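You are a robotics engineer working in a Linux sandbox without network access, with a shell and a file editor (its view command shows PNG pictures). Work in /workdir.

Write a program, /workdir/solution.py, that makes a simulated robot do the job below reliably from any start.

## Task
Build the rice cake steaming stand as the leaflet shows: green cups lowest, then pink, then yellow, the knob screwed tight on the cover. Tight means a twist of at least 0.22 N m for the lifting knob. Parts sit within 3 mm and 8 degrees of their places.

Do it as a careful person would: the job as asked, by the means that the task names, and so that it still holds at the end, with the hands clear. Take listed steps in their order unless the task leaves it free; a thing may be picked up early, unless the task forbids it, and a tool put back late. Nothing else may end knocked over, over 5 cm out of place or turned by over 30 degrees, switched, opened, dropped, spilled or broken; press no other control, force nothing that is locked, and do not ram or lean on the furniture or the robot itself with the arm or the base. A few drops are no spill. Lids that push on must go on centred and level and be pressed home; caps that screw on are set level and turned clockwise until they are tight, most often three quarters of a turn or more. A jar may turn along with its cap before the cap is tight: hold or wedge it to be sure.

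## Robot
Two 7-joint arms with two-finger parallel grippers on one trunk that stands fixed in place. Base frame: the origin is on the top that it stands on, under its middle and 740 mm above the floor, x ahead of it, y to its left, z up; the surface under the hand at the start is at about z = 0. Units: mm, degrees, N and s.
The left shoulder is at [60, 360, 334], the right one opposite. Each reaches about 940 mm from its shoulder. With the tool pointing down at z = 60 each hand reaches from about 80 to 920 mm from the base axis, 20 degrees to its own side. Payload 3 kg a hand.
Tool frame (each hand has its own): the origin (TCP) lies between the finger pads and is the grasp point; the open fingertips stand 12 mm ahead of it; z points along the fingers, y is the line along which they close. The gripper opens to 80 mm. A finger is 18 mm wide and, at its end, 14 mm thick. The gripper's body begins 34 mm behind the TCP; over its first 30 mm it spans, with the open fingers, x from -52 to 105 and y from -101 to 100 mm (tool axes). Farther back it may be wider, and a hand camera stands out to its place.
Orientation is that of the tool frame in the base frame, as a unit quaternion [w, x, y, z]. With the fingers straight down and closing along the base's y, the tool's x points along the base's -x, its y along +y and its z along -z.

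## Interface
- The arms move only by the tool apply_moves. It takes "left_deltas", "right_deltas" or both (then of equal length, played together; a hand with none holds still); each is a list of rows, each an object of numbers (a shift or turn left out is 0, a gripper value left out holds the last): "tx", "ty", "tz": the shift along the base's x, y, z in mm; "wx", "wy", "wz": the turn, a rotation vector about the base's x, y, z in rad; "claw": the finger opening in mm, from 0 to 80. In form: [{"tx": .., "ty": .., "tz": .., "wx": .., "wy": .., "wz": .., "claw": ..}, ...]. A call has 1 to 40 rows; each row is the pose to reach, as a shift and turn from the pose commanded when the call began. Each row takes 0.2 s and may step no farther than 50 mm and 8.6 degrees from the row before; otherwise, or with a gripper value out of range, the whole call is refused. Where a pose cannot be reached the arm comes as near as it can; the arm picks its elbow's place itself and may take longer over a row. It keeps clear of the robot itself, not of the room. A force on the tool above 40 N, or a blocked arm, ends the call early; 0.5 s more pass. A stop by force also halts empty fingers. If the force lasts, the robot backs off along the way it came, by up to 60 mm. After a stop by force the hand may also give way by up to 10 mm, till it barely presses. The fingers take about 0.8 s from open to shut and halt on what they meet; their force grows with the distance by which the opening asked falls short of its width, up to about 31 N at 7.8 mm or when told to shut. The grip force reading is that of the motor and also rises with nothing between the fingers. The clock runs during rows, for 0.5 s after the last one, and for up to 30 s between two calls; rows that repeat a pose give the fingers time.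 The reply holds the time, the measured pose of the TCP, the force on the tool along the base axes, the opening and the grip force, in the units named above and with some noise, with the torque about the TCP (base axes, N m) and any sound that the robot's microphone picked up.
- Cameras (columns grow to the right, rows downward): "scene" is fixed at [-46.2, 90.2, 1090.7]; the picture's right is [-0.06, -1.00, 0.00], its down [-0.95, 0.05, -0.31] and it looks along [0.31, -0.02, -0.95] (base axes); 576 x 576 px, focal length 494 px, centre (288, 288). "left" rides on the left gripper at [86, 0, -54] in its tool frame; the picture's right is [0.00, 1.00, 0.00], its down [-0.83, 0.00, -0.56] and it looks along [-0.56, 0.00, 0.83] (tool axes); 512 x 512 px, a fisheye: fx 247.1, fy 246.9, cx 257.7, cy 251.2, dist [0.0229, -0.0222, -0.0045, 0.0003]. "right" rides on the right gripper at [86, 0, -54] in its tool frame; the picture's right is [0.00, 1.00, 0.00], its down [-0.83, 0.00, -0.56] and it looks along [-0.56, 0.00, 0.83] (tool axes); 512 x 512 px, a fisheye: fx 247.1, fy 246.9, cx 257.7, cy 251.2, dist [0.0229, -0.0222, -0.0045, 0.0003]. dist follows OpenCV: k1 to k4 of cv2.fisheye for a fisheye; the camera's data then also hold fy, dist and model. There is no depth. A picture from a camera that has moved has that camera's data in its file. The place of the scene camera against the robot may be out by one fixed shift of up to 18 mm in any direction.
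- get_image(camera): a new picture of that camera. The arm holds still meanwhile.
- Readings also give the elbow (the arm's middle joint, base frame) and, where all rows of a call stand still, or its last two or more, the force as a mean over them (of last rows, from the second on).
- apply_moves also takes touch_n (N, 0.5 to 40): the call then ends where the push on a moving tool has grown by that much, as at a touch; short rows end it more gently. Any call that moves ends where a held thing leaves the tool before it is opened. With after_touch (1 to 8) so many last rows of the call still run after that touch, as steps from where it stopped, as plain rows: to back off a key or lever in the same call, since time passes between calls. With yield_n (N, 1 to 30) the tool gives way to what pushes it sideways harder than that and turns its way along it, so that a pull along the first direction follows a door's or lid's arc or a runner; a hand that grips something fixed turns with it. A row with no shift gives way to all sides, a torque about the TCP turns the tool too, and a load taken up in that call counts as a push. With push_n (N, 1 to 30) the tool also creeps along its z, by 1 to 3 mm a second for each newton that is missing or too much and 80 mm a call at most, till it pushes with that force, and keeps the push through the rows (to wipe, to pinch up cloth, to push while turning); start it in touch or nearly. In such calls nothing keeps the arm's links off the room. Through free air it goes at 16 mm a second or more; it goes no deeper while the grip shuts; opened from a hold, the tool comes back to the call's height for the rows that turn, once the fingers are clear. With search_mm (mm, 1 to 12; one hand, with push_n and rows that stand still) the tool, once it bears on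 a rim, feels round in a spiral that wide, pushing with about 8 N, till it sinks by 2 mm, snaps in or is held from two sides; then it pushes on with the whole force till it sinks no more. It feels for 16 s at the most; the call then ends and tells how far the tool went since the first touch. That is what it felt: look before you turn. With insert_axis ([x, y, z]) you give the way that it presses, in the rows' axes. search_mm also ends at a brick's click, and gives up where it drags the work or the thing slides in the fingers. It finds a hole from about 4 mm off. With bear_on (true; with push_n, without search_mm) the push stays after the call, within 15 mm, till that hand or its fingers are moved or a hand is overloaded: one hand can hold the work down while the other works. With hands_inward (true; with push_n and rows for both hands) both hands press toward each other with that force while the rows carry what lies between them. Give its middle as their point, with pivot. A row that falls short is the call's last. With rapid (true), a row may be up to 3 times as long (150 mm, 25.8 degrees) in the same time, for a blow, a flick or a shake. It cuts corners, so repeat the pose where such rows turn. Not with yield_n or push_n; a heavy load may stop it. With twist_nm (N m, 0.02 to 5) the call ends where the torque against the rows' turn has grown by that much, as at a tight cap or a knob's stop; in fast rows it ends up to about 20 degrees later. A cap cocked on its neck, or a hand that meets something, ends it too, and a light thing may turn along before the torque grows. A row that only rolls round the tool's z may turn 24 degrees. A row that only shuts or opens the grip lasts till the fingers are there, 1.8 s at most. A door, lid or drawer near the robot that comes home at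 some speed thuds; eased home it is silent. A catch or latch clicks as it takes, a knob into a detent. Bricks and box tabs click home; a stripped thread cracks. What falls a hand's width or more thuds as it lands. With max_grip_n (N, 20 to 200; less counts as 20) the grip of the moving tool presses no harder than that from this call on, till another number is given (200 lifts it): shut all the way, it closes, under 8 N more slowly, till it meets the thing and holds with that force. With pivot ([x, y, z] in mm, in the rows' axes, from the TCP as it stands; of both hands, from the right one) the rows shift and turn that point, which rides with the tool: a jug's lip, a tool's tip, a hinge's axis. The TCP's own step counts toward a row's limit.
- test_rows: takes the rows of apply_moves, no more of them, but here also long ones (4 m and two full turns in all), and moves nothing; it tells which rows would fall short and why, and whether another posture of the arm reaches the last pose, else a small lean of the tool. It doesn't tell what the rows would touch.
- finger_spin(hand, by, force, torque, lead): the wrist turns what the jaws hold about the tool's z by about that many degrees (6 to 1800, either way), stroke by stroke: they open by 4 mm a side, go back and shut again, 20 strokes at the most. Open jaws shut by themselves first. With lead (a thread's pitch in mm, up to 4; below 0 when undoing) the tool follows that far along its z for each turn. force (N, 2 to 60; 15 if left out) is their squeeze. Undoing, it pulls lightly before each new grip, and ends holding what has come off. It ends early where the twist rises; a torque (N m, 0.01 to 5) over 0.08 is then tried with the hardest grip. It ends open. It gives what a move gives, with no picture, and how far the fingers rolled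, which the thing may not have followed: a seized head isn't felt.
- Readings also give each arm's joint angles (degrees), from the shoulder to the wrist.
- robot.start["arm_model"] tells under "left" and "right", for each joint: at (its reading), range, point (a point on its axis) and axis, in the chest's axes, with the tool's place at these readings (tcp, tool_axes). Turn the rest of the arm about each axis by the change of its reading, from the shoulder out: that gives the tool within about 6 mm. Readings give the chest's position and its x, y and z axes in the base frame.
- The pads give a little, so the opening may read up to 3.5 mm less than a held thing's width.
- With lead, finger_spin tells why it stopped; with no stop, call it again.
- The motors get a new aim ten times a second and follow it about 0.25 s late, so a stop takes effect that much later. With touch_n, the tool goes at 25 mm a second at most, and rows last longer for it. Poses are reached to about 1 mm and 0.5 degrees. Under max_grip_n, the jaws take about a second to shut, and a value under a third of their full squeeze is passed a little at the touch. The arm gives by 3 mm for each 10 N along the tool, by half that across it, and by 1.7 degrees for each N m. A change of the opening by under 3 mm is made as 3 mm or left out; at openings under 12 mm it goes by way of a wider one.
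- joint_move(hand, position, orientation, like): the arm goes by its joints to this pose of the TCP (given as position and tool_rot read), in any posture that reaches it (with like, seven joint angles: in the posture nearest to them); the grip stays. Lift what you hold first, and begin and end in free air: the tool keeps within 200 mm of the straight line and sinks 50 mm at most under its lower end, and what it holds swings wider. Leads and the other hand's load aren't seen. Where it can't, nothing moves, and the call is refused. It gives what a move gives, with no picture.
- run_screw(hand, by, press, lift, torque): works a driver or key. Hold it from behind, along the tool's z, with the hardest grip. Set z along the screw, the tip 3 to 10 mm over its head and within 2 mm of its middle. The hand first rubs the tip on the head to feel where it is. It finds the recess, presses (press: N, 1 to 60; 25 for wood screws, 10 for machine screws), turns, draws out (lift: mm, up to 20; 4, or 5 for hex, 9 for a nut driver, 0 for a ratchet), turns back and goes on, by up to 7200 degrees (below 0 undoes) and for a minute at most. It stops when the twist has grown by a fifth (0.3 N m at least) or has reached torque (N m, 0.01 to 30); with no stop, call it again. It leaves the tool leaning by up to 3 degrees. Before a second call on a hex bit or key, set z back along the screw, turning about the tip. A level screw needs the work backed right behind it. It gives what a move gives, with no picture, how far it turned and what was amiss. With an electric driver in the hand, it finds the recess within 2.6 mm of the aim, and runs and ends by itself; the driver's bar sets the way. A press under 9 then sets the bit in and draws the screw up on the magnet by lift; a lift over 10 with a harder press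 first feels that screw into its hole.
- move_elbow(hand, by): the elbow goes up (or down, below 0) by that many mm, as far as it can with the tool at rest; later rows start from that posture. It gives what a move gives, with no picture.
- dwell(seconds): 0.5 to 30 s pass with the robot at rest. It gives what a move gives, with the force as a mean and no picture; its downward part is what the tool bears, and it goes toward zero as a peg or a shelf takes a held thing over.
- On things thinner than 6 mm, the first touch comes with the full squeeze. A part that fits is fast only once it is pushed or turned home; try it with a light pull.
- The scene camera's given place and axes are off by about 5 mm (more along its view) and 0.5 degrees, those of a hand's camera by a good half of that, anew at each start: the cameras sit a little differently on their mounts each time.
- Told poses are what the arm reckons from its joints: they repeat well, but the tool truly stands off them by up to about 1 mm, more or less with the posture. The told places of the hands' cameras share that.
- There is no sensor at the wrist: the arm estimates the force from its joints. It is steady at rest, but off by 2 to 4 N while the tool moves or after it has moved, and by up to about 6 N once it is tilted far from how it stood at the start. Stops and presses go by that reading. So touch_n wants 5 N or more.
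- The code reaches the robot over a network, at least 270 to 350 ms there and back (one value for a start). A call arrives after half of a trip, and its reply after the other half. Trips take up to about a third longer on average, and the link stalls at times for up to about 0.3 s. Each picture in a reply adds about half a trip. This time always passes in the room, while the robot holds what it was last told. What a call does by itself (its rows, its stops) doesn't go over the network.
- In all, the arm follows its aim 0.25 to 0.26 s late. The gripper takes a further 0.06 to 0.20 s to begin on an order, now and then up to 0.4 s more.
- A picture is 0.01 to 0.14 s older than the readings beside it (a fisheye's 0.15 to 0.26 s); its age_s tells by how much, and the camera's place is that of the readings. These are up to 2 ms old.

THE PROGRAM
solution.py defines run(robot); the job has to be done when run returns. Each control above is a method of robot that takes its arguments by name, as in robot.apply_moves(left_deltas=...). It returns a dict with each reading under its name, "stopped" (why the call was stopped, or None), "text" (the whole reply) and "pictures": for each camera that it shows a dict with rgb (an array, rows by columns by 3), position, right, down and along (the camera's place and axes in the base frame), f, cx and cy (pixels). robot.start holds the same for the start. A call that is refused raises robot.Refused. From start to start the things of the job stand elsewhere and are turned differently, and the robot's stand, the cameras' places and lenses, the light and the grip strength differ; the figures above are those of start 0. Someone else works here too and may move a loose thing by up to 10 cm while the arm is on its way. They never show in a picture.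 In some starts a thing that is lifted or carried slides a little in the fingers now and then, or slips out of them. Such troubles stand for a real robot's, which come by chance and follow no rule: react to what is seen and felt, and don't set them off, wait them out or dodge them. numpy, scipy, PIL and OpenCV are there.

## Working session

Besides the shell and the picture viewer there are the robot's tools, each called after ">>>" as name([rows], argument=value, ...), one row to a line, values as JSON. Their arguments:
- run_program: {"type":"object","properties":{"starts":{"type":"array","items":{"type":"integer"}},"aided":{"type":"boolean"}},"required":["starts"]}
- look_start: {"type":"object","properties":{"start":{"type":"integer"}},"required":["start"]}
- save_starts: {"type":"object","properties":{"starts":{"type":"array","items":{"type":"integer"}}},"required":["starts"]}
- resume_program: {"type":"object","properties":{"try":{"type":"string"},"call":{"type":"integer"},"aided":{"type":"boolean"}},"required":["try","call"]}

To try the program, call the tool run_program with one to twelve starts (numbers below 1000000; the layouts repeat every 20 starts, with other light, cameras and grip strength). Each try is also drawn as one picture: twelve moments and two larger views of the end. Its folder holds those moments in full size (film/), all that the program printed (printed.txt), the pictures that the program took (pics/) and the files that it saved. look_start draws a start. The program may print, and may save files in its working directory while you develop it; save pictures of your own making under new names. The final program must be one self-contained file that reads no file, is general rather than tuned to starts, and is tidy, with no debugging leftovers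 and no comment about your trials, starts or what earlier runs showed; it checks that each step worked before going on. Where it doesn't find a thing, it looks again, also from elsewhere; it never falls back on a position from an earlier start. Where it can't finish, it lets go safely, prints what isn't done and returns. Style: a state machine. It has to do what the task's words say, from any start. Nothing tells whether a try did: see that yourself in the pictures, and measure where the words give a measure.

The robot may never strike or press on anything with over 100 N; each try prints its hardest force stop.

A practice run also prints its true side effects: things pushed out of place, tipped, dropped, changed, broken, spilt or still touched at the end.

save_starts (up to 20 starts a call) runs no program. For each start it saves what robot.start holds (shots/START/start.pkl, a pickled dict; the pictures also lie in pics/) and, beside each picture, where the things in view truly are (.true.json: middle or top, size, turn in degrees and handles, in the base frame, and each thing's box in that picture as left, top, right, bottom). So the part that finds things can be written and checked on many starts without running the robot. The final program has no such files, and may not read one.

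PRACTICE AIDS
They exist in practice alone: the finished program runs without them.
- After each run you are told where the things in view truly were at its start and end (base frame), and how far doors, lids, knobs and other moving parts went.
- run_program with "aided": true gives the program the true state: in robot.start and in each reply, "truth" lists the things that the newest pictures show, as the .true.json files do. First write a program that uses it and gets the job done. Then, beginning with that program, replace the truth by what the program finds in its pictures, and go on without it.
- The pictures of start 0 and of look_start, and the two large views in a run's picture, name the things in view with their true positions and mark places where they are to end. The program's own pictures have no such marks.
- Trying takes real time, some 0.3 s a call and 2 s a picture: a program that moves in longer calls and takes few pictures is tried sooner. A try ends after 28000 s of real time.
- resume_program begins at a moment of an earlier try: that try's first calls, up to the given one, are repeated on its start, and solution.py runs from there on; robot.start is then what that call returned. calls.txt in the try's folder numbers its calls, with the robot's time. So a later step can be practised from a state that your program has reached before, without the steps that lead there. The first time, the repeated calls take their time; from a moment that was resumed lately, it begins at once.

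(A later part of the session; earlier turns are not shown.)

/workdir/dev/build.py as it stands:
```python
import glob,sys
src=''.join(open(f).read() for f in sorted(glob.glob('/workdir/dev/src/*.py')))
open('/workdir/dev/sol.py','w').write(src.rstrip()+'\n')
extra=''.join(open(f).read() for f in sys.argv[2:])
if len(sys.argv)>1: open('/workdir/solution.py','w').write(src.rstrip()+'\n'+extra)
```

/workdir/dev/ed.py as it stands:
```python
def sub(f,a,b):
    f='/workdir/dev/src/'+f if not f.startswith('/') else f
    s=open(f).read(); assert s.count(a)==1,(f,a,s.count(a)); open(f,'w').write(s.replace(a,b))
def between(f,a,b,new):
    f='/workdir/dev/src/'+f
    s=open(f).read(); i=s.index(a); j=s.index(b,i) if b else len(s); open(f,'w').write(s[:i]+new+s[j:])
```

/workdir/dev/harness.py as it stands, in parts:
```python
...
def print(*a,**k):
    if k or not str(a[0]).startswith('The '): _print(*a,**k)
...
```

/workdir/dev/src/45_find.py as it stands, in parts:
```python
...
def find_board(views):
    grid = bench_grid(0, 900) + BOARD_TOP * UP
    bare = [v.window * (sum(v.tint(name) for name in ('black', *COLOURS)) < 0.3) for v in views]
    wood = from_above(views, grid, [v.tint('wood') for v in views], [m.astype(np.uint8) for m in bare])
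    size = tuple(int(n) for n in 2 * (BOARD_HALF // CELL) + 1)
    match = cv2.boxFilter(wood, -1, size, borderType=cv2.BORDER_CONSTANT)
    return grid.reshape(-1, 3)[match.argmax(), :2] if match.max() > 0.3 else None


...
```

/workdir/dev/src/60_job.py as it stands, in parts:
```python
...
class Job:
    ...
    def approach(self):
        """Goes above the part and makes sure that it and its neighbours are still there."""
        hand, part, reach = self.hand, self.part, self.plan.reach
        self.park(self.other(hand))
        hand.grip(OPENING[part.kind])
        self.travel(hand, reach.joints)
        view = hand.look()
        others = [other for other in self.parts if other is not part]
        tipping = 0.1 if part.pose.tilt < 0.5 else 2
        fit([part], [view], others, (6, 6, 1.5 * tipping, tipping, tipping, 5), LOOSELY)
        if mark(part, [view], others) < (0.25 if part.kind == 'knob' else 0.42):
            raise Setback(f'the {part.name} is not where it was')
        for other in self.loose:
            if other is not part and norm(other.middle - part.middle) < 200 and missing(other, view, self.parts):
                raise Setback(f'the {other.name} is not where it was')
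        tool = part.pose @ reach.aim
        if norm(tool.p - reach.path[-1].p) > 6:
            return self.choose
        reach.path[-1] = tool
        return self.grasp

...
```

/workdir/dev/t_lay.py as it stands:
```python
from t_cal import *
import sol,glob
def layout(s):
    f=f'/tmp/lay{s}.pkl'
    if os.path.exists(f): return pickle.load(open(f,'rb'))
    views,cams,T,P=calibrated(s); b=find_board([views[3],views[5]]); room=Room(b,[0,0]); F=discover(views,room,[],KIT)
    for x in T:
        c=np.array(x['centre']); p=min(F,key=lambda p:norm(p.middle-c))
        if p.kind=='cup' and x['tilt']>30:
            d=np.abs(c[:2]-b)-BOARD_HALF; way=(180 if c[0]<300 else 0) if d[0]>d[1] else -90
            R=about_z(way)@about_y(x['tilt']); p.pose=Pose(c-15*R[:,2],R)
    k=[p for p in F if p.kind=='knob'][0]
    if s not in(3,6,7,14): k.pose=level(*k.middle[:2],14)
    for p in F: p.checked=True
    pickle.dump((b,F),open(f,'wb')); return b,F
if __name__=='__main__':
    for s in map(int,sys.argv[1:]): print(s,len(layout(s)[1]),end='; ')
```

View /tmp/tier_views.png

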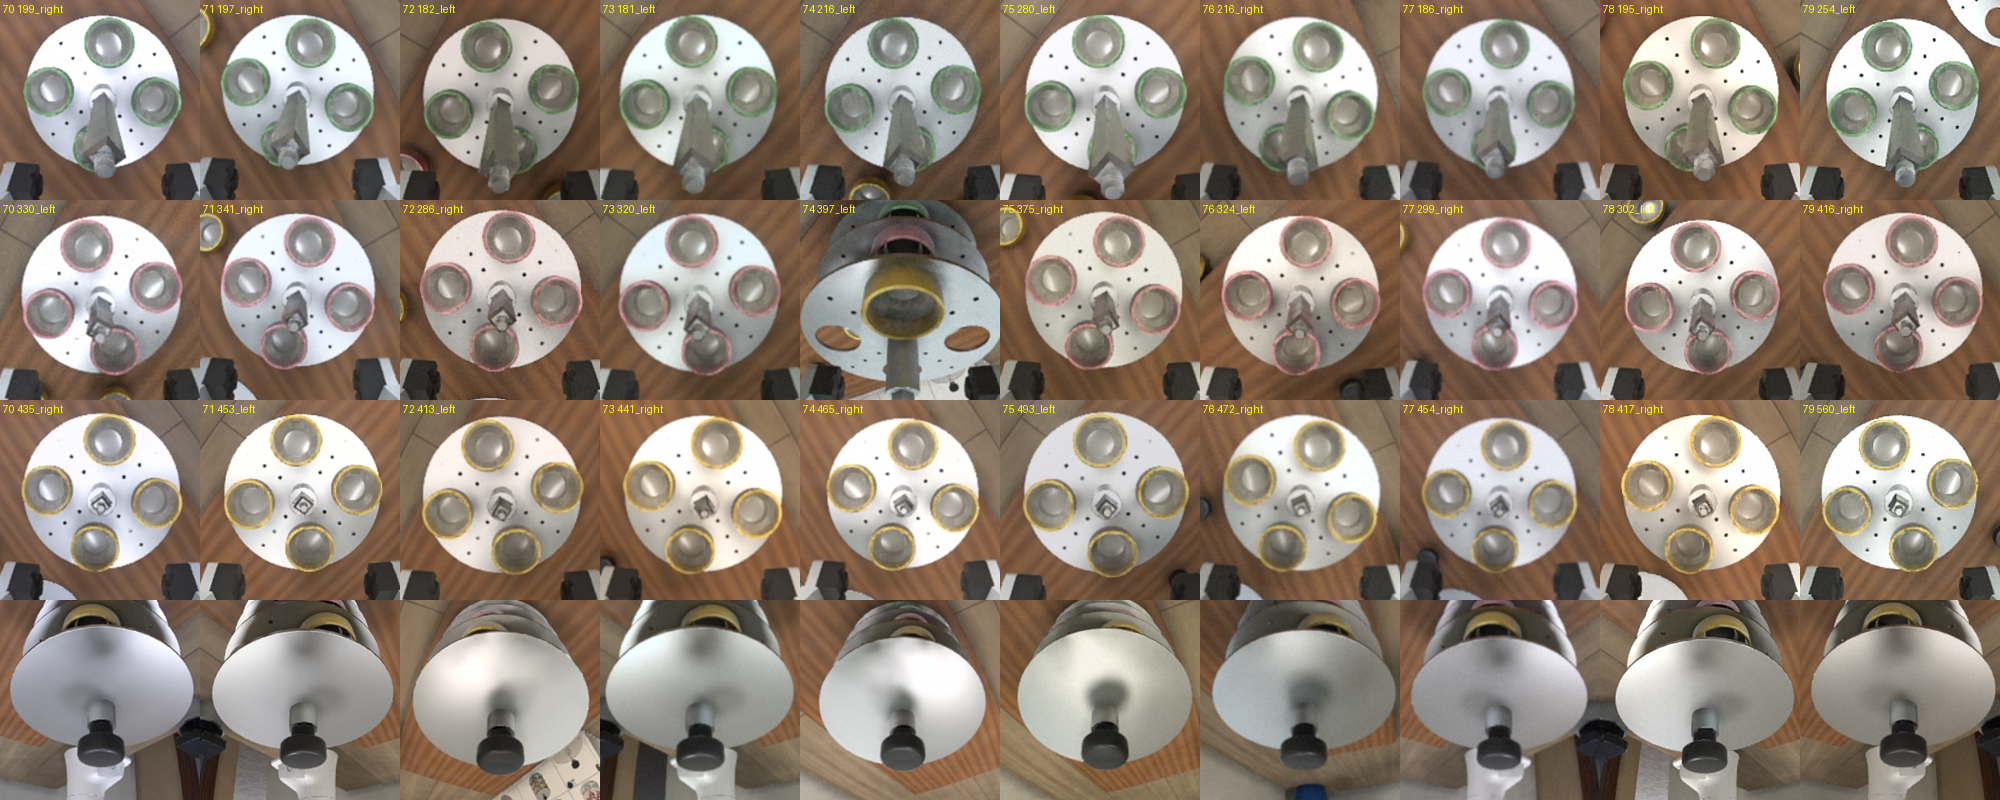

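```bash
cd /workdir/runs; python3 - <<'EOF'
import glob,re,collections,numpy as np
D=collections.defaultdict(list); S=collections.Counter()
for r in sorted(glob.glob('03[13]_*')+glob.glob('042_*')):
    t=open(r+'/log.txt').read()
    for b in t.split('\n--- ')[1:]:
        st=b.split()[0]
        for m in re.finditer(r'mark\[(find_placed|approach)\] (\S+) ((?:\w+ )?\w+) \[(.*?)\] t(\S+)',b):
            D[st,m[3].split()[-1]].append((float(m[2]),r[-2:],m[5]))
for k,v in sorted(D.items()):
    if k[0]=='release' or k==('approach','knob'): print(k,len(v),sorted(v)[:7],'median',np.median([x[0] for x in v]))
for r in sorted(glob.glob('04[234]_*')):
    for l in open(r+'/printed.txt'):
        if l.startswith('Setback'): S[re.sub('green |pink |yellow |left |right ','',l.strip())]+=1
print(S)
EOF
```

```text
('approach', 'knob') 52 [(0.26, '23', '97.8'), (0.31, '43', '99.8'), (0.38, '30', '80.4'), (0.49, '34', '167.7'), (0.54, '27', '59.9'), (0.54, '59', '0.0'), (0.58, '27', '0.0')] median 0.705
('release', 'cover') 23 [(0.72, '32', '0.1'), (0.74, '28', '0.1'), (0.8, '22', '0.3'), (0.8, '46', '0.2'), (0.81, '25', '0.1'), (0.81, '33', '0.1'), (0.82, '36', '0.1')] median 0.83
('release', 'knob') 23 [(0.8, '30', '0.6'), (0.8, '43', '0.5'), (0.81, '25', '0.5'), (0.81, '32', '0.4'), (0.81, '38', '0.4'), (0.81, '54', '0.6'), (0.82, '23', '0.9')] median 0.83
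('release', 'tier') 72 [(0.54, '46', '0.1'), (0.58, '26', '0.2'), (0.58, '33', '0.4'), (0.58, '35', '0.4'), (0.59, '27', '0.4'), (0.59, '30', '0.4'), (0.59, '47', '0.3')] median 0.685
Counter({'Setback: something slipped out of the hand.': 11, 'Setback: the cup is not where it was.': 7, 'Setback: the tier is not where it was.': 5, 'Setback: the hand fell short.': 3, 'Setback: the knob did not catch the thread.': 3, 'Setback: the board is not in sight.': 1})
```

```bash
cd /workdir/dev; cp /workdir/solution.py /workdir/dev/solution_v043.py; cat > /tmp/e.py <<'EOF'
from ed import *
sub('45_find.py','if match.max() > 0.3 else None','if match.max() > 0.12 else None')
sub('60_job.py',"(0.25 if part.kind == 'knob' else 0.42)","(0.18 if part.kind == 'knob' else 0.42)")
EOF
PYTHONPATH=. python3 /tmp/e.py; python3 build.py x; diff solution_v043.py /workdir/solution.py
```

```text
763c763
<     return grid.reshape(-1, 3)[match.argmax(), :2] if match.max() > 0.3 else None
---
>     return grid.reshape(-1, 3)[match.argmax(), :2] if match.max() > 0.12 else None
1735c1735
<         if mark(part, [view], others) < (0.25 if part.kind == 'knob' else 0.42):
---
>         if mark(part, [view], others) < (0.18 if part.kind == 'knob' else 0.42):
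```

>>> run_program(starts=[103,110,124,135,146,151,167,174,182,198])

```text
start 103: the program ran to its end; ended at 1042 s after 533 calls; force stops 0; side effects: none; picture: runs/045_start103/film.png
truly, at the start (base frame, mm): steaming tier middle [279.0, 385.0, 36.0], turned -176.0 degrees; green cake cup middle [370.0, -163.0, 29.0], turned -90.0 degrees; green cake cup middle [232.0, -67.0, 29.0], turned -88.0 degrees; green cake cup middle [509.0, -251.0, 29.0], turned 90.0 degrees; green cake cup middle [197.0, -279.0, 16.0], turned 41.0 degrees; steaming tier middle [464.0, 348.0, 36.0], turned 84.0 degrees; pink cake cup middle [455.0, -85.0, 29.0], turned -90.0 degrees; pink cake cup middle [198.0, -186.0, 16.0], turned 170.0 degrees; pink cake cup middle [409.0, -403.0, 15.0], turned -84.0 degrees; pink cake cup middle [431.0, -163.0, 29.0], turned -94.0 degrees; steaming tier middle [295.0, 218.0, 36.0], turned -90.0 degrees; yellow cake cup middle [200.0, -354.0, 19.0], turned -17.0 degrees; yellow cake cup middle [479.0, -308.0, 29.0], turned -173.0 degrees; yellow cake cup middle [370.0, -85.0, 29.0], turned -90.0 degrees; yellow cake cup middle [372.0, -278.0, 29.0], turned 71.0 degrees; drip cover middle [503.0, 174.0, 25.0], turned 6.0 degrees
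truly, at the end (base frame, mm): steaming tier middle [305.0, 47.0, 146.0], turned 86.0 degrees; green cake cup middle [342.0, 78.0, 42.0], turned -21.0 degrees; steaming tier middle [305.0, 47.0, 102.0], turned -4.0 degrees; pink cake cup middle [341.0, 78.0, 86.0], turned -104.0 degrees; steaming tier middle [306.0, 47.0, 58.0], turned -95.0 degrees; yellow cake cup middle [342.0, 79.0, 130.0], turned 81.0 degrees; drip cover middle [305.0, 47.0, 179.0], turned -4.0 degrees; lifting knob middle [305.0, 48.0, 203.0], turned -77.0 degrees; snake plant middle [610.0, -690.0, 250.0], turned -60.0 degrees
The tier is in place.
The green cup is in place.
The green cup is in place.
The green cup is in place.
The green cup is in place.
The tier is in place.
The pink cup is in place.
The pink cup is in place.
The pink cup is in place.
The pink cup is in place.
The tier is in place.
The yellow cup is in place.
The yellow cup is in place.
The yellow cup is in place.
The yellow cup is in place.
Setback: the cover did not go over the rod.
The cover is in place.
The knob is in place.
The knob is tight: it bore 0.35 N m.

start 110: the program ran to its end; ended at 956 s after 501 calls; force stops 0; side effects: none; picture: runs/045_start110/film.png
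truly, at the start (base frame, mm): steaming tier middle [239.0, 300.0, 36.0], turned -103.0 degrees; green cake cup middle [370.0, -263.0, 29.0], turned -90.0 degrees; green cake cup middle [192.0, -248.0, 15.0], turned -174.0 degrees; green cake cup middle [375.0, -409.0, 29.0], turned 33.0 degrees; green cake cup middle [247.0, -448.0, 29.0], turned 148.0 degrees; steaming tier middle [457.0, 287.0, 36.0], turned -90.0 degrees; pink cake cup middle [474.0, -183.0, 29.0], turned 119.0 degrees; pink cake cup middle [282.0, -358.0, 29.0], turned 106.0 degrees; pink cake cup middle [375.0, -488.0, 16.0], turned 130.0 degrees; pink cake cup middle [473.0, -270.0, 29.0], turned -145.0 degrees; steaming tier middle [295.0, 118.0, 36.0], turned -90.0 degrees; yellow cake cup middle [298.0, -218.0, 29.0], turned -97.0 degrees; yellow cake cup middle [449.0, -360.0, 29.0], turned -163.0 degrees; yellow cake cup middle [394.0, -164.0, 29.0], turned 58.0 degrees; yellow cake cup middle [352.0, -337.0, 29.0], turned -109.0 degrees; drip cover middle [523.0, 62.0, 25.0], turned -139.0 degrees
truly, at the end (base frame, mm): steaming tier middle [305.0, -48.0, 146.0], turned -91.0 degrees; green cake cup middle [270.0, -82.0, 42.0], turned -42.0 degrees; green cake cup middle [272.0, -14.0, 42.0], turned -109.0 degrees; steaming tier middle [306.0, -48.0, 102.0], turned 178.0 degrees; pink cake cup middle [270.0, -81.0, 86.0], turned 85.0 degrees; pink cake cup middle [272.0, -14.0, 86.0], turned -75.0 degrees; steaming tier middle [305.0, -49.0, 58.0], turned -91.0 degrees; yellow cake cup middle [270.0, -14.0, 130.0], turned 66.0 degrees; yellow cake cup middle [339.0, -15.0, 130.0], turned -63.0 degrees; yellow cake cup middle [338.0, -84.0, 130.0], turned 22.0 degrees; yellow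 cake cup middle [270.0, -81.0, 130.0], turned 4.0 degrees; drip cover middle [305.0, -48.0, 179.0], turned 179.0 degrees; lifting knob middle [305.0, -49.0, 203.0], turned -176.0 degrees
Setback: something slipped out of the right hand.
The tier is in place.
The green cup is in place.
The green cup is in place.
The green cup is in place.
The green cup is in place.
The tier is in place.
The pink cup is in place.
The pink cup is in place.
The pink cup is in place.
The pink cup is in place.
The tier is in place.
The yellow cup is in place.
The yellow cup is in place.
The yellow cup is in place.
The yellow cup is in place.
The cover is in place.
The knob is in place.
The knob is tight: it bore 0.32 N m.

start 124: the program ran to its end; ended at 1188 s after 578 calls; force stops 0; side effects: none; picture: runs/045_start124/film.png
truly, at the start (base frame, mm): steaming tier middle [250.0, 441.0, 36.0], turned -49.0 degrees; green cake cup middle [392.0, -146.0, 29.0], turned -123.0 degrees; green cake cup middle [193.0, -58.0, 19.0], turned -48.0 degrees; green cake cup middle [503.0, -387.0, 16.0], turned 82.0 degrees; green cake cup middle [197.0, -272.0, 16.0], turned -109.0 degrees; steaming tier middle [544.0, 407.0, 35.0], turned 13.0 degrees; pink cake cup middle [395.0, -389.0, 16.0], turned -165.0 degrees; pink cake cup middle [273.0, -288.0, 29.0], turned 11.0 degrees; pink cake cup middle [390.0, -68.0, 29.0], turned 174.0 degrees; pink cake cup middle [455.0, -163.0, 29.0], turned -90.0 degrees; steaming tier middle [223.0, 202.0, 36.0], turned 3.0 degrees; yellow cake cup middle [235.0, -388.0, 19.0], turned 105.0 degrees; yellow cake cup middle [455.0, -319.0, 29.0], turned -90.0 degrees; yellow cake cup middle [514.0, -129.0, 29.0], turned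 91.0 degrees; yellow cake cup middle [370.0, -241.0, 29.0], turned -90.0 degrees; drip cover middle [492.0, 189.0, 25.0], turned 173.0 degrees
truly, at the end (base frame, mm): steaming tier middle [307.0, 51.0, 146.0], turned 89.0 degrees; green cake cup middle [341.0, 17.0, 42.0], turned -87.0 degrees; green cake cup middle [273.0, 18.0, 42.0], turned 84.0 degrees; steaming tier middle [307.0, 51.0, 102.0], turned -2.0 degrees; pink cake cup middle [339.0, 16.0, 86.0], turned -99.0 degrees; pink cake cup middle [341.0, 85.0, 86.0], turned -44.0 degrees; pink cake cup middle [272.0, 18.0, 86.0], turned 24.0 degrees; steaming tier middle [307.0, 51.0, 58.0], turned -1.0 degrees; yellow cake cup middle [272.0, 17.0, 130.0], turned -167.0 degrees; drip cover middle [307.0, 51.0, 179.0], turned 177.0 degrees; lifting knob middle [307.0, 51.0, 203.0], turned -21.0 degrees; snake plant middle [610.0, -690.0, 250.0], turned -60.0 degrees
The tier is in place.
Setback: something slipped out of the right hand.
The green cup is in place.
The green cup is in place.
The green cup is in place.
The green cup is in place.
The tier is in place.
The pink cup is in place.
Setback: the pink cup is not where it was.
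The pink cup is in place.
The pink cup is in place.
The pink cup is in place.
The tier is in place.
The yellow cup is in place.
The yellow cup is in place.
The yellow cup is in place.
The yellow cup is in place.
The cover is in place.
The knob is in place.
The knob is tight: it bore 0.40 N m.

start 135: the program ran to its end; ended at 1112 s after 578 calls; force stops 0; side effects: none; picture: runs/045_start135/film.png
truly, at the start (base frame, mm): steaming tier middle [237.0, 443.0, 36.0], turned -141.0 degrees; green cake cup middle [401.0, -140.0, 29.0], turned 102.0 degrees; green cake cup middle [288.0, -253.0, 29.0], turned 92.0 degrees; green cake cup middle [366.0, -392.0, 15.0], turned -39.0 degrees; green cake cup middle [191.0, -359.0, 19.0], turned 77.0 degrees; steaming tier middle [478.0, 391.0, 36.0], turned 5.0 degrees; pink cake cup middle [433.0, -60.0, 29.0], turned -87.0 degrees; pink cake cup middle [274.0, -339.0, 29.0], turned -113.0 degrees; pink cake cup middle [461.0, -397.0, 15.0], turned -11.0 degrees; pink cake cup middle [473.0, -124.0, 29.0], turned 19.0 degrees; steaming tier middle [216.0, 215.0, 36.0], turned 86.0 degrees; yellow cake cup middle [237.0, -99.0, 29.0], turned 64.0 degrees; yellow cake cup middle [443.0, -273.0, 29.0], turned 175.0 degrees; yellow cake cup middle [366.0, -69.0, 29.0], turned 73.0 degrees; yellow cake cup middle [349.0, -277.0, 29.0], turned 8.0 degrees; drip cover middle [556.0, 152.0, 22.0], turned 158.0 degrees
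truly, at the end (base frame, mm): steaming tier middle [305.0, 50.0, 146.0], turned 89.0 degrees; green cake cup middle [273.0, 86.0, 42.0], turned -143.0 degrees; green cake cup middle [339.0, 83.0, 42.0], turned 11.0 degrees; green cake cup middle [270.0, 18.0, 42.0], turned -46.0 degrees; green cake cup middle [338.0, 14.0, 42.0], turned -34.0 degrees; steaming tier middle [304.0, 51.0, 102.0], turned -1.0 degrees; pink cake cup middle [338.0, 83.0, 86.0], turned -16.0 degrees; pink cake cup middle [270.0, 87.0, 86.0], turned 66.0 degrees; pink cake cup middle [337.0, 15.0, 86.0], turned 36.0 degrees; pink cake cup middle [269.0, 18.0, 86.0], turned -168.0 degrees; steaming tier middle [305.0, 50.0, 58.0], turned 88.0 degrees; yellow cake cup middle [341.0, 84.0, 130.0], turned -151.0 degrees; yellow cake cup middle [338.0, 15.0, 130.0], turned 174.0 degrees; yellow cake cup middle [270.0, 16.0, 130.0], turned -172.0 degrees; drip cover middle [305.0, 50.0, 179.0], turned 178.0 degrees; lifting knob middle [304.0, 51.0, 203.0], turned 96.0 degrees
The tier is in place.
The green cup is in place.
The green cup is in place.
The green cup is in place.
Setback: the left hand fell short.
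The green cup is in place.
The tier is in place.
The pink cup is in place.
The pink cup is in place.
The pink cup is in place.
The pink cup is in place.
The tier is in place.
The yellow cup is in place.
The yellow cup is in place.
The yellow cup is in place.
The yellow cup is in place.
The cover is in place.
The knob is in place.
The knob is tight: it bore 0.54 N m.

start 146: the program ran to its end; ended at 1004 s after 527 calls; force stops 0; side effects: none; picture: runs/045_start146/film.png
truly, at the start (base frame, mm): steaming tier middle [278.0, 452.0, 36.0], turned 86.0 degrees; green cake cup middle [475.0, 37.0, 29.0], turned 160.0 degrees; green cake cup middle [198.0, 19.0, 16.0], turned -124.0 degrees; green cake cup middle [502.0, -194.0, 29.0], turned -169.0 degrees; green cake cup middle [219.0, -257.0, 29.0], turned 101.0 degrees; steaming tier middle [528.0, 458.0, 36.0], turned 107.0 degrees; pink cake cup middle [434.0, -52.0, 29.0], turned -178.0 degrees; pink cake cup middle [307.0, -169.0, 29.0], turned 78.0 degrees; pink cake cup middle [370.0, -269.0, 29.0], turned -90.0 degrees; pink cake cup middle [404.0, -367.0, 15.0], turned -122.0 degrees; steaming tier middle [218.0, 270.0, 36.0], turned -99.0 degrees; yellow cake cup middle [238.0, -53.0, 29.0], turned 2.0 degrees; yellow cake cup middle [502.0, -309.0, 29.0], turned 30.0 degrees; yellow cake cup middle [350.0, -35.0, 29.0], turned 150.0 degrees; yellow cake cup middle [370.0, -191.0, 29.0], turned -90.0 degrees; drip cover middle [496.0, 273.0, 25.0], turned 178.0 degrees
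truly, at the end (base frame, mm): steaming tier middle [305.0, 100.0, 146.0], turned -89.0 degrees; green cake cup middle [338.0, 66.0, 42.0], turned -36.0 degrees; steaming tier middle [305.0, 100.0, 58.0], turned 89.0 degrees; pink cake cup middle [339.0, 134.0, 86.0], turned 113.0 degrees; pink cake cup middle [271.0, 66.0, 86.0], turned 96.0 degrees; pink cake cup middle [338.0, 67.0, 86.0], turned -153.0 degrees; steaming tier middle [305.0, 100.0, 102.0], turned -180.0 degrees; yellow cake cup middle [340.0, 66.0, 130.0], turned 59.0 degrees; yellow cake cup middle [271.0, 65.0, 130.0], turned 34.0 degrees; yellow cake cup middle [338.0, 134.0, 130.0], turned -44.0 degrees; drip cover middle [305.0, 100.0, 179.0], turned 180.0 degrees; lifting knob middle [305.0, 100.0, 203.0], turned 142.0 degrees; snake plant middle [610.0, -640.0, 250.0], turned -60.0 degrees
The tier is in place.
The green cup is in place.
Setback: the green cup is not where it was.
The green cup is in place.
The green cup is in place.
The green cup is in place.
The tier is in place.
The pink cup is in place.
The pink cup is in place.
The pink cup is in place.
The pink cup is in place.
Setback: something slipped out of the left hand.
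The tier is in place.
The yellow cup is in place.
The yellow cup is in place.
The yellow cup is in place.
The yellow cup is in place.
The cover is in place.
The knob is in place.
The knob is tight: it bore 0.52 N m.

start 151: the program ran to its end; ended at 984 s after 516 calls; force stops 0; side effects: none; picture: runs/045_start151/film.png
truly, at the start (base frame, mm): steaming tier middle [265.0, 440.0, 36.0], turned -2.0 degrees; green cake cup middle [496.0, -311.0, 29.0], turned -101.0 degrees; green cake cup middle [223.0, -115.0, 29.0], turned 23.0 degrees; green cake cup middle [371.0, -411.0, 15.0], turned 156.0 degrees; green cake cup middle [300.0, -281.0, 29.0], turned -160.0 degrees; steaming tier middle [447.0, 428.0, 36.0], turned 12.0 degrees; pink cake cup middle [463.0, -47.0, 29.0], turned 86.0 degrees; pink cake cup middle [199.0, -291.0, 19.0], turned -110.0 degrees; pink cake cup middle [474.0, -232.0, 29.0], turned 43.0 degrees; pink cake cup middle [482.0, -143.0, 29.0], turned -93.0 degrees; steaming tier middle [295.0, 218.0, 36.0], turned -90.0 degrees; yellow cake cup middle [199.0, -366.0, 16.0], turned -173.0 degrees; yellow cake cup middle [422.0, -324.0, 29.0], turned -166.0 degrees; yellow cake cup middle [363.0, -62.0, 29.0], turned -156.0 degrees; yellow cake cup middle [370.0, -241.0, 29.0], turned -90.0 degrees; drip cover middle [513.0, 150.0, 25.0], turned -169.0 degrees
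truly, at the end (base frame, mm): steaming tier middle [306.0, 49.0, 146.0], turned 180.0 degrees; green cake cup middle [339.0, 83.0, 42.0], turned 74.0 degrees; steaming tier middle [306.0, 50.0, 102.0], turned -2.0 degrees; pink cake cup middle [340.0, 83.0, 86.0], turned 71.0 degrees; steaming tier middle [306.0, 49.0, 58.0], turned -90.0 degrees; yellow cake cup middle [341.0, 83.0, 130.0], turned -84.0 degrees; drip cover middle [306.0, 49.0, 179.0], turned 179.0 degrees; lifting knob middle [305.0, 50.0, 203.0], turned 163.0 degrees; snake plant middle [610.0, -690.0, 250.0], turned -60.0 degrees
The tier is in place.
The green cup is in place.
The green cup is in place.
The green cup is in place.
The green cup is in place.
The tier is in place.
The pink cup is in place.
The pink cup is in place.
The pink cup is in place.
The pink cup is in place.
The tier is in place.
The yellow cup is in place.
The yellow cup is in place.
The yellow cup is in place.
Setback: the left hand fell short.
The yellow cup is in place.
The cover is in place.
The knob is in place.
The knob is tight: it bore 0.33 N m.

start 167: the program ran to its end; ended at 1042 s after 530 calls; force stops 0; side effects: none; picture: runs/045_start167/film.png
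truly, at the start (base frame, mm): steaming tier middle [204.0, 608.0, 34.0], turned -116.0 degrees; green cake cup middle [429.0, 26.0, 29.0], turned 47.0 degrees; green cake cup middle [187.0, 179.0, 15.0], turned 155.0 degrees; green cake cup middle [370.0, -185.0, 19.0], turned 120.0 degrees; green cake cup middle [283.0, -189.0, 20.0], turned -180.0 degrees; steaming tier middle [529.0, 596.0, 36.0], turned -12.0 degrees; pink cake cup middle [373.0, 134.0, 29.0], turned 37.0 degrees; pink cake cup middle [198.0, -150.0, 16.0], turned -156.0 degrees; pink cake cup middle [474.0, -197.0, 15.0], turned 10.0 degrees; pink cake cup middle [460.0, 96.0, 29.0], turned 86.0 degrees; steaming tier middle [295.0, 418.0, 36.0], turned -90.0 degrees; yellow cake cup middle [232.0, 28.0, 29.0], turned -96.0 degrees; yellow cake cup middle [435.0, -60.0, 29.0], turned -104.0 degrees; yellow cake cup middle [457.0, 187.0, 29.0], turned 56.0 degrees; yellow cake cup middle [370.0, -41.0, 29.0], turned -90.0 degrees; drip cover middle [457.0, 418.0, 25.0], turned -90.0 degrees
truly, at the end (base frame, mm): steaming tier middle [305.0, 251.0, 102.0], turned 180.0 degrees; green cake cup middle [271.0, 217.0, 42.0], turned -109.0 degrees; green cake cup middle [272.0, 286.0, 42.0], turned -106.0 degrees; green cake cup middle [338.0, 217.0, 42.0], turned -25.0 degrees; steaming tier middle [305.0, 251.0, 58.0], turned -91.0 degrees; pink cake cup middle [271.0, 285.0, 86.0], turned -49.0 degrees; pink cake cup middle [338.0, 217.0, 86.0], turned 148.0 degrees; steaming tier middle [305.0, 251.0, 146.0], turned -90.0 degrees; yellow cake cup middle [339.0, 216.0, 130.0], turned -119.0 degrees; yellow cake cup middle [271.0, 285.0, 130.0], turned 69.0 degrees; drip cover middle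 [305.0, 251.0, 179.0], turned 178.0 degrees; lifting knob middle [305.0, 251.0, 203.0], turned 158.0 degrees; snake plant middle [610.0, -490.0, 250.0], turned -60.0 degrees
The tier is in place.
The green cup is in place.
The green cup is in place.
The green cup is in place.
The green cup is in place.
The tier is in place.
The pink cup is in place.
The pink cup is in place.
The pink cup is in place.
The pink cup is in place.
Setback: the tier is not where it was.
The tier is in place.
The yellow cup is in place.
The yellow cup is in place.
The yellow cup is in place.
The yellow cup is in place.
The cover is in place.
The knob is in place.
The knob is tight: it bore 0.47 N m.

start 174: the program ran to its end; ended at 1108 s after 534 calls; force stops 0; side effects: none; picture: runs/045_start174/film.png
truly, at the start (base frame, mm): steaming tier middle [285.0, 380.0, 36.0], turned 96.0 degrees; green cake cup middle [350.0, -228.0, 29.0], turned -96.0 degrees; green cake cup middle [193.0, -144.0, 19.0], turned 42.0 degrees; green cake cup middle [448.0, -297.0, 29.0], turned -81.0 degrees; green cake cup middle [304.0, -438.0, 16.0], turned 98.0 degrees; steaming tier middle [541.0, 351.0, 35.0], turned -87.0 degrees; pink cake cup middle [447.0, -194.0, 29.0], turned 33.0 degrees; pink cake cup middle [199.0, -334.0, 19.0], turned -163.0 degrees; pink cake cup middle [481.0, -437.0, 16.0], turned -146.0 degrees; pink cake cup middle [457.0, -68.0, 29.0], turned -78.0 degrees; steaming tier middle [295.0, 168.0, 36.0], turned -90.0 degrees; yellow cake cup middle [247.0, -245.0, 29.0], turned -128.0 degrees; yellow cake cup middle [377.0, -303.0, 29.0], turned 16.0 degrees; yellow cake cup middle [371.0, -442.0, 19.0], turned 132.0 degrees; yellow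 cake cup middle [340.0, -111.0, 29.0], turned -57.0 degrees; drip cover middle [520.0, 148.0, 25.0], turned 14.0 degrees
truly, at the end (base frame, mm): steaming tier middle [285.0, 380.0, 36.0], turned 96.0 degrees; green cake cup middle [339.0, -34.0, 42.0], turned 120.0 degrees; steaming tier middle [306.0, 0.0, 102.0], turned -90.0 degrees; pink cake cup middle [271.0, -34.0, 86.0], turned 131.0 degrees; pink cake cup middle [171.0, -311.0, 15.0], turned 161.0 degrees; pink cake cup middle [339.0, 35.0, 86.0], turned 139.0 degrees; pink cake cup middle [272.0, 35.0, 86.0], turned 80.0 degrees; steaming tier middle [305.0, 0.0, 58.0], turned 180.0 degrees; yellow cake cup middle [480.0, -112.0, 29.0], turned -107.0 degrees; yellow cake cup middle [377.0, -303.0, 29.0], turned 16.0 degrees; yellow cake cup middle [371.0, -442.0, 19.0], turned 132.0 degrees; yellow cake cup middle [340.0, -111.0, 29.0], turned -57.0 degrees; drip cover middle [520.0, 148.0, 25.0], turned 14.0 degrees; lifting knob middle [614.0, 11.0, 14.0], turned -145.0 degrees
Setback: something slipped out of the right hand.
The tier is in place.
The green cup is in place.
Setback: the green cup is not where it was.
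The green cup is in place.
The green cup is in place.
The green cup is in place.
The tier is in place.
The pink cup is in place.
The pink cup is in place.
The pink cup is in place.
Setback: something slipped out of the left hand.
Setback: the left hand fell short.
Setback: the left hand fell short.
Setback: no pink cup can be reached.
Setback: no pink cup can be reached.
Setback: the left hand fell short.
Setback: the left hand fell short.
Setback: the left hand fell short.
Setback: the left hand fell short.
Not done: pink cup, tier, yellow cup, yellow cup, yellow cup, yellow cup, cover, knob, tightening the knob

start 182: the program ran to its end; ended at 1055 s after 550 calls; force stops 0; side effects: none; picture: runs/045_start182/film.png
truly, at the start (base frame, mm): steaming tier middle [243.0, 320.0, 36.0], turned 79.0 degrees; green cake cup middle [391.0, -211.0, 29.0], turned 97.0 degrees; green cake cup middle [191.0, -107.0, 15.0], turned -162.0 degrees; green cake cup middle [459.0, -487.0, 16.0], turned 7.0 degrees; green cake cup middle [209.0, -480.0, 16.0], turned -69.0 degrees; steaming tier middle [533.0, 352.0, 36.0], turned 127.0 degrees; pink cake cup middle [510.0, -292.0, 29.0], turned 11.0 degrees; pink cake cup middle [266.0, -194.0, 29.0], turned 144.0 degrees; pink cake cup middle [362.0, -446.0, 29.0], turned 51.0 degrees; pink cake cup middle [454.0, -119.0, 29.0], turned -163.0 degrees; steaming tier middle [295.0, 118.0, 36.0], turned -90.0 degrees; yellow cake cup middle [293.0, -278.0, 29.0], turned -147.0 degrees; yellow cake cup middle [460.0, -395.0, 29.0], turned -75.0 degrees; yellow cake cup middle [442.0, -327.0, 29.0], turned -66.0 degrees; yellow cake cup middle [341.0, -355.0, 29.0], turned -159.0 degrees; drip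 cover middle [504.0, 116.0, 25.0], turned 89.0 degrees
truly, at the end (base frame, mm): steaming tier middle [306.0, -50.0, 146.0], turned 89.0 degrees; green cake cup middle [273.0, -17.0, 42.0], turned 141.0 degrees; steaming tier middle [306.0, -50.0, 102.0], turned 90.0 degrees; pink cake cup middle [272.0, -15.0, 86.0], turned -8.0 degrees; pink cake cup middle [272.0, -84.0, 86.0], turned 116.0 degrees; steaming tier middle [306.0, -50.0, 58.0], turned -90.0 degrees; yellow cake cup middle [272.0, -83.0, 130.0], turned 41.0 degrees; yellow cake cup middle [341.0, -16.0, 130.0], turned 40.0 degrees; yellow cake cup middle [340.0, -83.0, 130.0], turned -59.0 degrees; yellow cake cup middle [271.0, -15.0, 130.0], turned -136.0 degrees; drip cover middle [306.0, -51.0, 179.0], turned 89.0 degrees; lifting knob middle [305.0, -50.0, 203.0], turned 112.0 degrees; glazed planter middle [620.0, 700.0, 85.0], turned -90.0 degrees
The tier is in place.
Setback: something slipped out of the left hand.
The green cup is in place.
The green cup is in place.
The green cup is in place.
The green cup is in place.
Setback: something slipped out of the left hand.
The tier is in place.
The pink cup is in place.
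The pink cup is in place.
Setback: something slipped out of the right hand.
The pink cup is in place.
The pink cup is in place.
The tier is in place.
The yellow cup is in place.
The yellow cup is in place.
The yellow cup is in place.
The yellow cup is in place.
The cover is in place.
The knob is in place.
The knob is tight: it bore 0.34 N m.

start 198: the program ran to its end; ended at 1070 s after 544 calls; force stops 0; side effects: none; picture: runs/045_start198/film.png
truly, at the start (base frame, mm): steaming tier middle [251.0, 456.0, 36.0], turned -28.0 degrees; green cake cup middle [444.0, -145.0, 29.0], turned 83.0 degrees; green cake cup middle [270.0, -105.0, 29.0], turned 135.0 degrees; green cake cup middle [369.0, -388.0, 16.0], turned 67.0 degrees; green cake cup middle [192.0, -71.0, 15.0], turned -177.0 degrees; steaming tier middle [496.0, 392.0, 36.0], turned -99.0 degrees; pink cake cup middle [442.0, -14.0, 29.0], turned 166.0 degrees; pink cake cup middle [198.0, -316.0, 16.0], turned 133.0 degrees; pink cake cup middle [370.0, -319.0, 29.0], turned -90.0 degrees; pink cake cup middle [366.0, -83.0, 29.0], turned 33.0 degrees; steaming tier middle [309.0, 266.0, 36.0], turned 179.0 degrees; yellow cake cup middle [188.0, 89.0, 15.0], turned -135.0 degrees; yellow cake cup middle [456.0, -385.0, 19.0], turned -112.0 degrees; yellow cake cup middle [468.0, -236.0, 29.0], turned 161.0 degrees; yellow cake cup middle [376.0, -164.0, 29.0], turned 153.0 degrees; drip cover middle [491.0, 181.0, 25.0], turned -108.0 degrees
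truly, at the end (base frame, mm): steaming tier middle [304.0, 49.0, 146.0], turned -93.0 degrees; green cake cup middle [341.0, 81.0, 42.0], turned -137.0 degrees; steaming tier middle [304.0, 49.0, 102.0], turned 177.0 degrees; pink cake cup middle [340.0, 81.0, 86.0], turned -113.0 degrees; pink cake cup middle [269.0, 16.0, 86.0], turned 124.0 degrees; steaming tier middle [304.0, 49.0, 58.0], turned 177.0 degrees; yellow cake cup middle [341.0, 81.0, 130.0], turned 97.0 degrees; drip cover middle [303.0, 49.0, 179.0], turned -93.0 degrees; lifting knob middle [304.0, 49.0, 203.0], turned 115.0 degrees; snake plant middle [610.0, -690.0, 250.0], turned -60.0 degrees
The tier is in place.
The green cup is in place.
The green cup is in place.
The green cup is in place.
The green cup is in place.
The tier is in place.
The pink cup is in place.
The pink cup is in place.
The pink cup is in place.
The pink cup is in place.
Setback: something slipped out of the left hand.
The tier is in place.
Setback: the yellow cup is not where it was.
The yellow cup is in place.
Setback: something slipped out of the right hand.
The yellow cup is in place.
The yellow cup is in place.
The yellow cup is in place.
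The cover is in place.
Setback: the knob did not catch the thread.
The knob is in place.
The knob is tight: it bore 0.32 N m.
```

View /workdir/runs/045_start174/film.png

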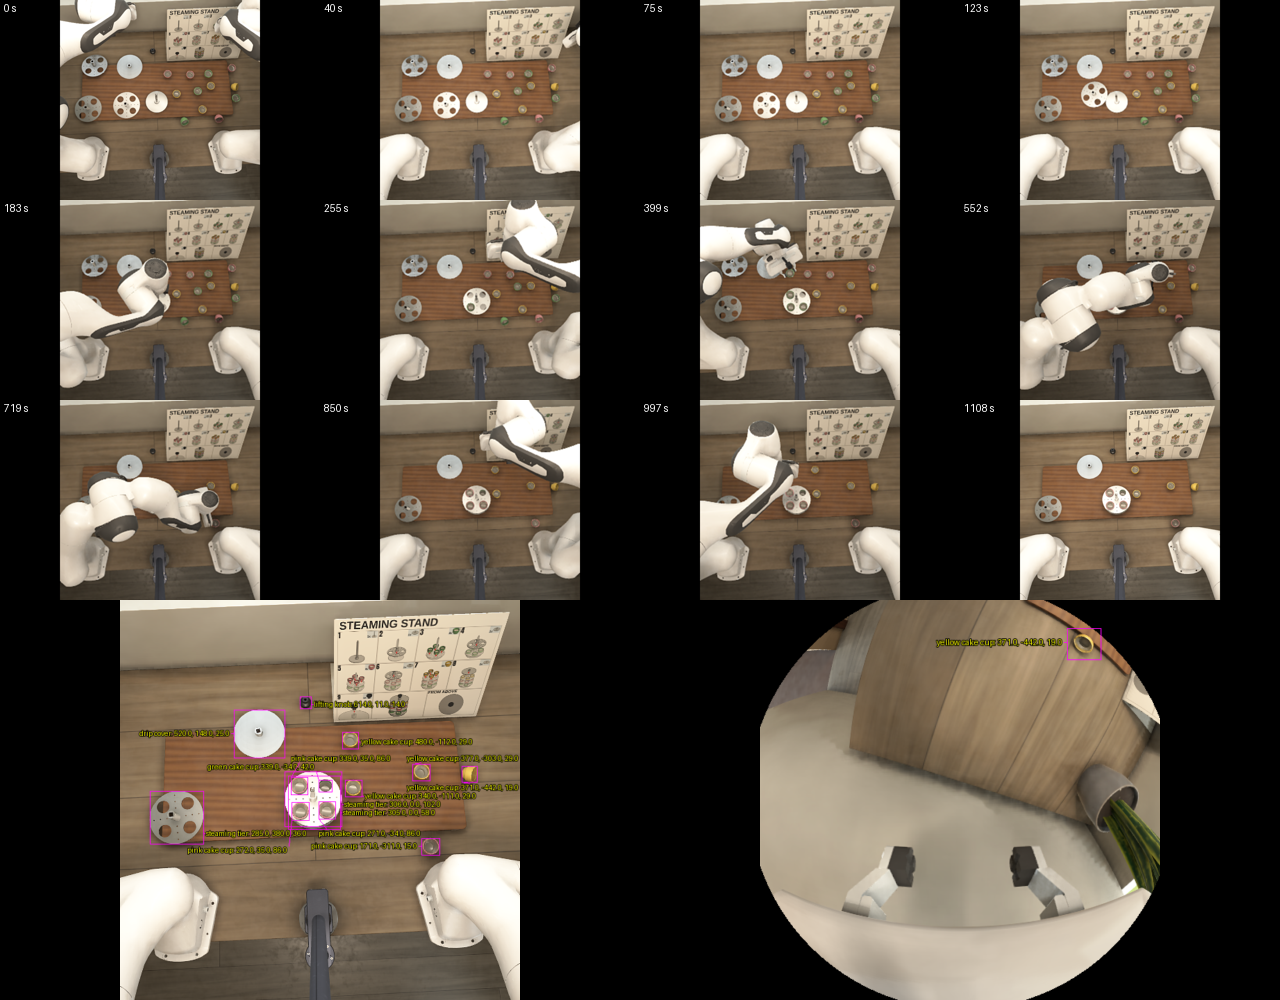

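```bash
cd /workdir/runs/045_start174; wc -l calls.txt; sed -n '1,3p' calls.txt; cd /workdir/dev; cat /tmp/pl.sh; cat lk.py; sed -n 1,60p t_plan.py
```

```text
531 calls.txt
1 1.5 s apply_moves
2 3.5 s apply_moves
3 4.7 s joint_move
cd /workdir/dev; for s in "$@"; do echo $s; done | OMP_NUM_THREADS=1 OPENBLAS_NUM_THREADS=1 xargs -P2 -n1 timeout 200 python3 t_plan.py
from tv import *
import sol,glob,sys,os
def stream(f):
    with open(f,'rb') as o:
        while True:
            try: yield pickle.load(o)
            except EOFError: return
def rundir(r): return glob.glob(f'/workdir/runs/{r}')[0]
def looks(run):
    d=rundir(run); pics=sorted(f[:-4] for f in glob.glob(d+'/pics/*.png') if '/000_' not in f); out=[]
    S=list(stream(d+'/looks.pkl'))
    for (n,state,cam,blob,truth),f in zip(S,pics[-len(S):]):
        job=pickle.loads(blob); h=job.hands[cam]; assert f.endswith(cam)
        v=View(js(f),h.camera,h.tool,h.gap); v.n,v.state,v.hand,v.job,v.truth,v.h=n,state,cam,job,truth,h; out.append(v)
    return out
def states(run): return [(n,name,clock,pickle.loads(b)) for n,name,clock,b in stream(rundir(run)+'/states.pkl')]
from t_lay import *
import os
class Fake:
    class Refused(Exception): pass
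    def __init__(s,start): s.start=start; s.r=dict(start); s.n=0; s.trav=0
    worst=0
    def put(s,h,q):
        s.minslack=min(getattr(s,'minslack',99),slack(q)); s.maxtw=max(getattr(s,'maxtw',0),np.abs(q[[2,4]]).max())
        p,R=forward(h,q); s.trav+=np.abs(q-s.r[h+'_joint angles']).max(); s.n+=1
        s.r.update({h+'_position':p,h+'_tool_rot':np.roll(Rotation.from_matrix(R).as_quat(),1),h+'_joint angles':q}); return dict(s.r,stopped=None)
    def joint_move(s,hand,like,**k): return s.put(hand,np.array(like))
    def apply_moves(s,**k):
        h='left' if 'left_deltas' in k else 'right'; row=k[h+'_deltas'][-1]; H=s.job.hands[h]
        if 'claw' in row:
            s.n+=1; s.r[h+'_finger_gap']=row['claw'] or HOLD_WIDTH[s.job.part.kind]; return dict(s.r,stopped=None)
        T=H.tool; T=Pose(T.p+[row['tx'],row['ty'],row['tz']],turn(np.degrees([row['wx'],row['wy'],row['wz']]))@T.R)
        Q=inverse(h,T)
        if not len(Q): return dict(s.r,stopped=None)
        return s.put(h,Q[norm(Q-H.joints).argmin()])
sol.Hand.look=lambda s:None
sol.fit=lambda *a,**k:None; sol.mark=sol.sharpness=lambda *a:1; sol.missing=lambda *a:False; sol.bore_yaw=lambda *a:0; sol.find_tip=lambda *a:(None,0)
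class J(Job):
    def sight_load(s,*a): pass
    def orient(s):
        for hand in s.hands.values(): s.view_of([hand], np.array([526, SIDE[hand.name]*110, BOARD_TOP]), 420, 0, -10)
        s.room=Room(s.b,s.room.camera); s.stack=[p for p in s.F if p.kind=='base']
        for h in s.hands.values(): h.home=None
        return s.calibrate
    def survey(s):
        sol.discover=lambda *a:list(s.keep); sol.best_views=lambda *a:[]
        s.keep=s.loose or [p for p in s.F if p.kind!='base']; s.find_placed=lambda *a:False
        r=Job.survey(s); del s.find_placed; return r
    def seek_stand(s,v): pass
    def recount(s):
        spot=s.stack[s.top].pose.p+20*UP
        return s.view_of((s.hand,s.other(s.hand)), spot, max(200, 260 - spot[2]), bearing(spot - SHOULDER[s.hand.name]), -25)
    def inspect(s):
        sol.examine=lambda *a,**k:(s.part,1); return Job.inspect(s)
    def grasp(s):
        s.notes.append(f'{s.hand.name[0]}{s.plan.cost:.0f}'); V and print('  ',len(s.stack),s.notes[-1],desc(s.part),s.plan.direct,flush=True) if os.environ.get('W') else 0; return Job.grasp(s)
    def carry(s):
        r=Job.carry(s)
        if r==s.put_aside: s.notes[-1]+=f'[shift {desc(s.part)}]'
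        return r
    def screw(s): s.stack.append(s.hand.load); return None
V=os.environ.get('V')
_go=sol.Hand.grip
def grip(h,o,**k):
    d=discomfort(h,h.joints[None])[0]
    if V and d>float(V) and (o==0 or h.load): print('     ',len(job.stack),'take' if o==0 else 'put ',h.name[0],job.part.name,np.round(h.tool.p).astype(int).tolist(),np.round(h.joints).astype(int).tolist(),f'lean {180-h.tool.tilt:.0f} dis {d:.0f}')
    return _go(h,o,**k)
sol.Hand.grip=grip
_tr=sol.Hand.travel
def travel(h,route):
    d=discomfort(h,np.array(route))
    if V and len(route)>1 and d[:-1].max()>max(float(V),d[-1]+50,discomfort(h,h.joints[None])[0]+50): print('     ',len(job.stack),'  via',h.name[0],np.round(route[d[:-1].argmax()]).astype(int).tolist(),round(d[:-1].max()))
    return _tr(h,route)
sol.Hand.travel=travel
_fr=sol.find_route
def fr(hand,obstacles,goal,dice):
```

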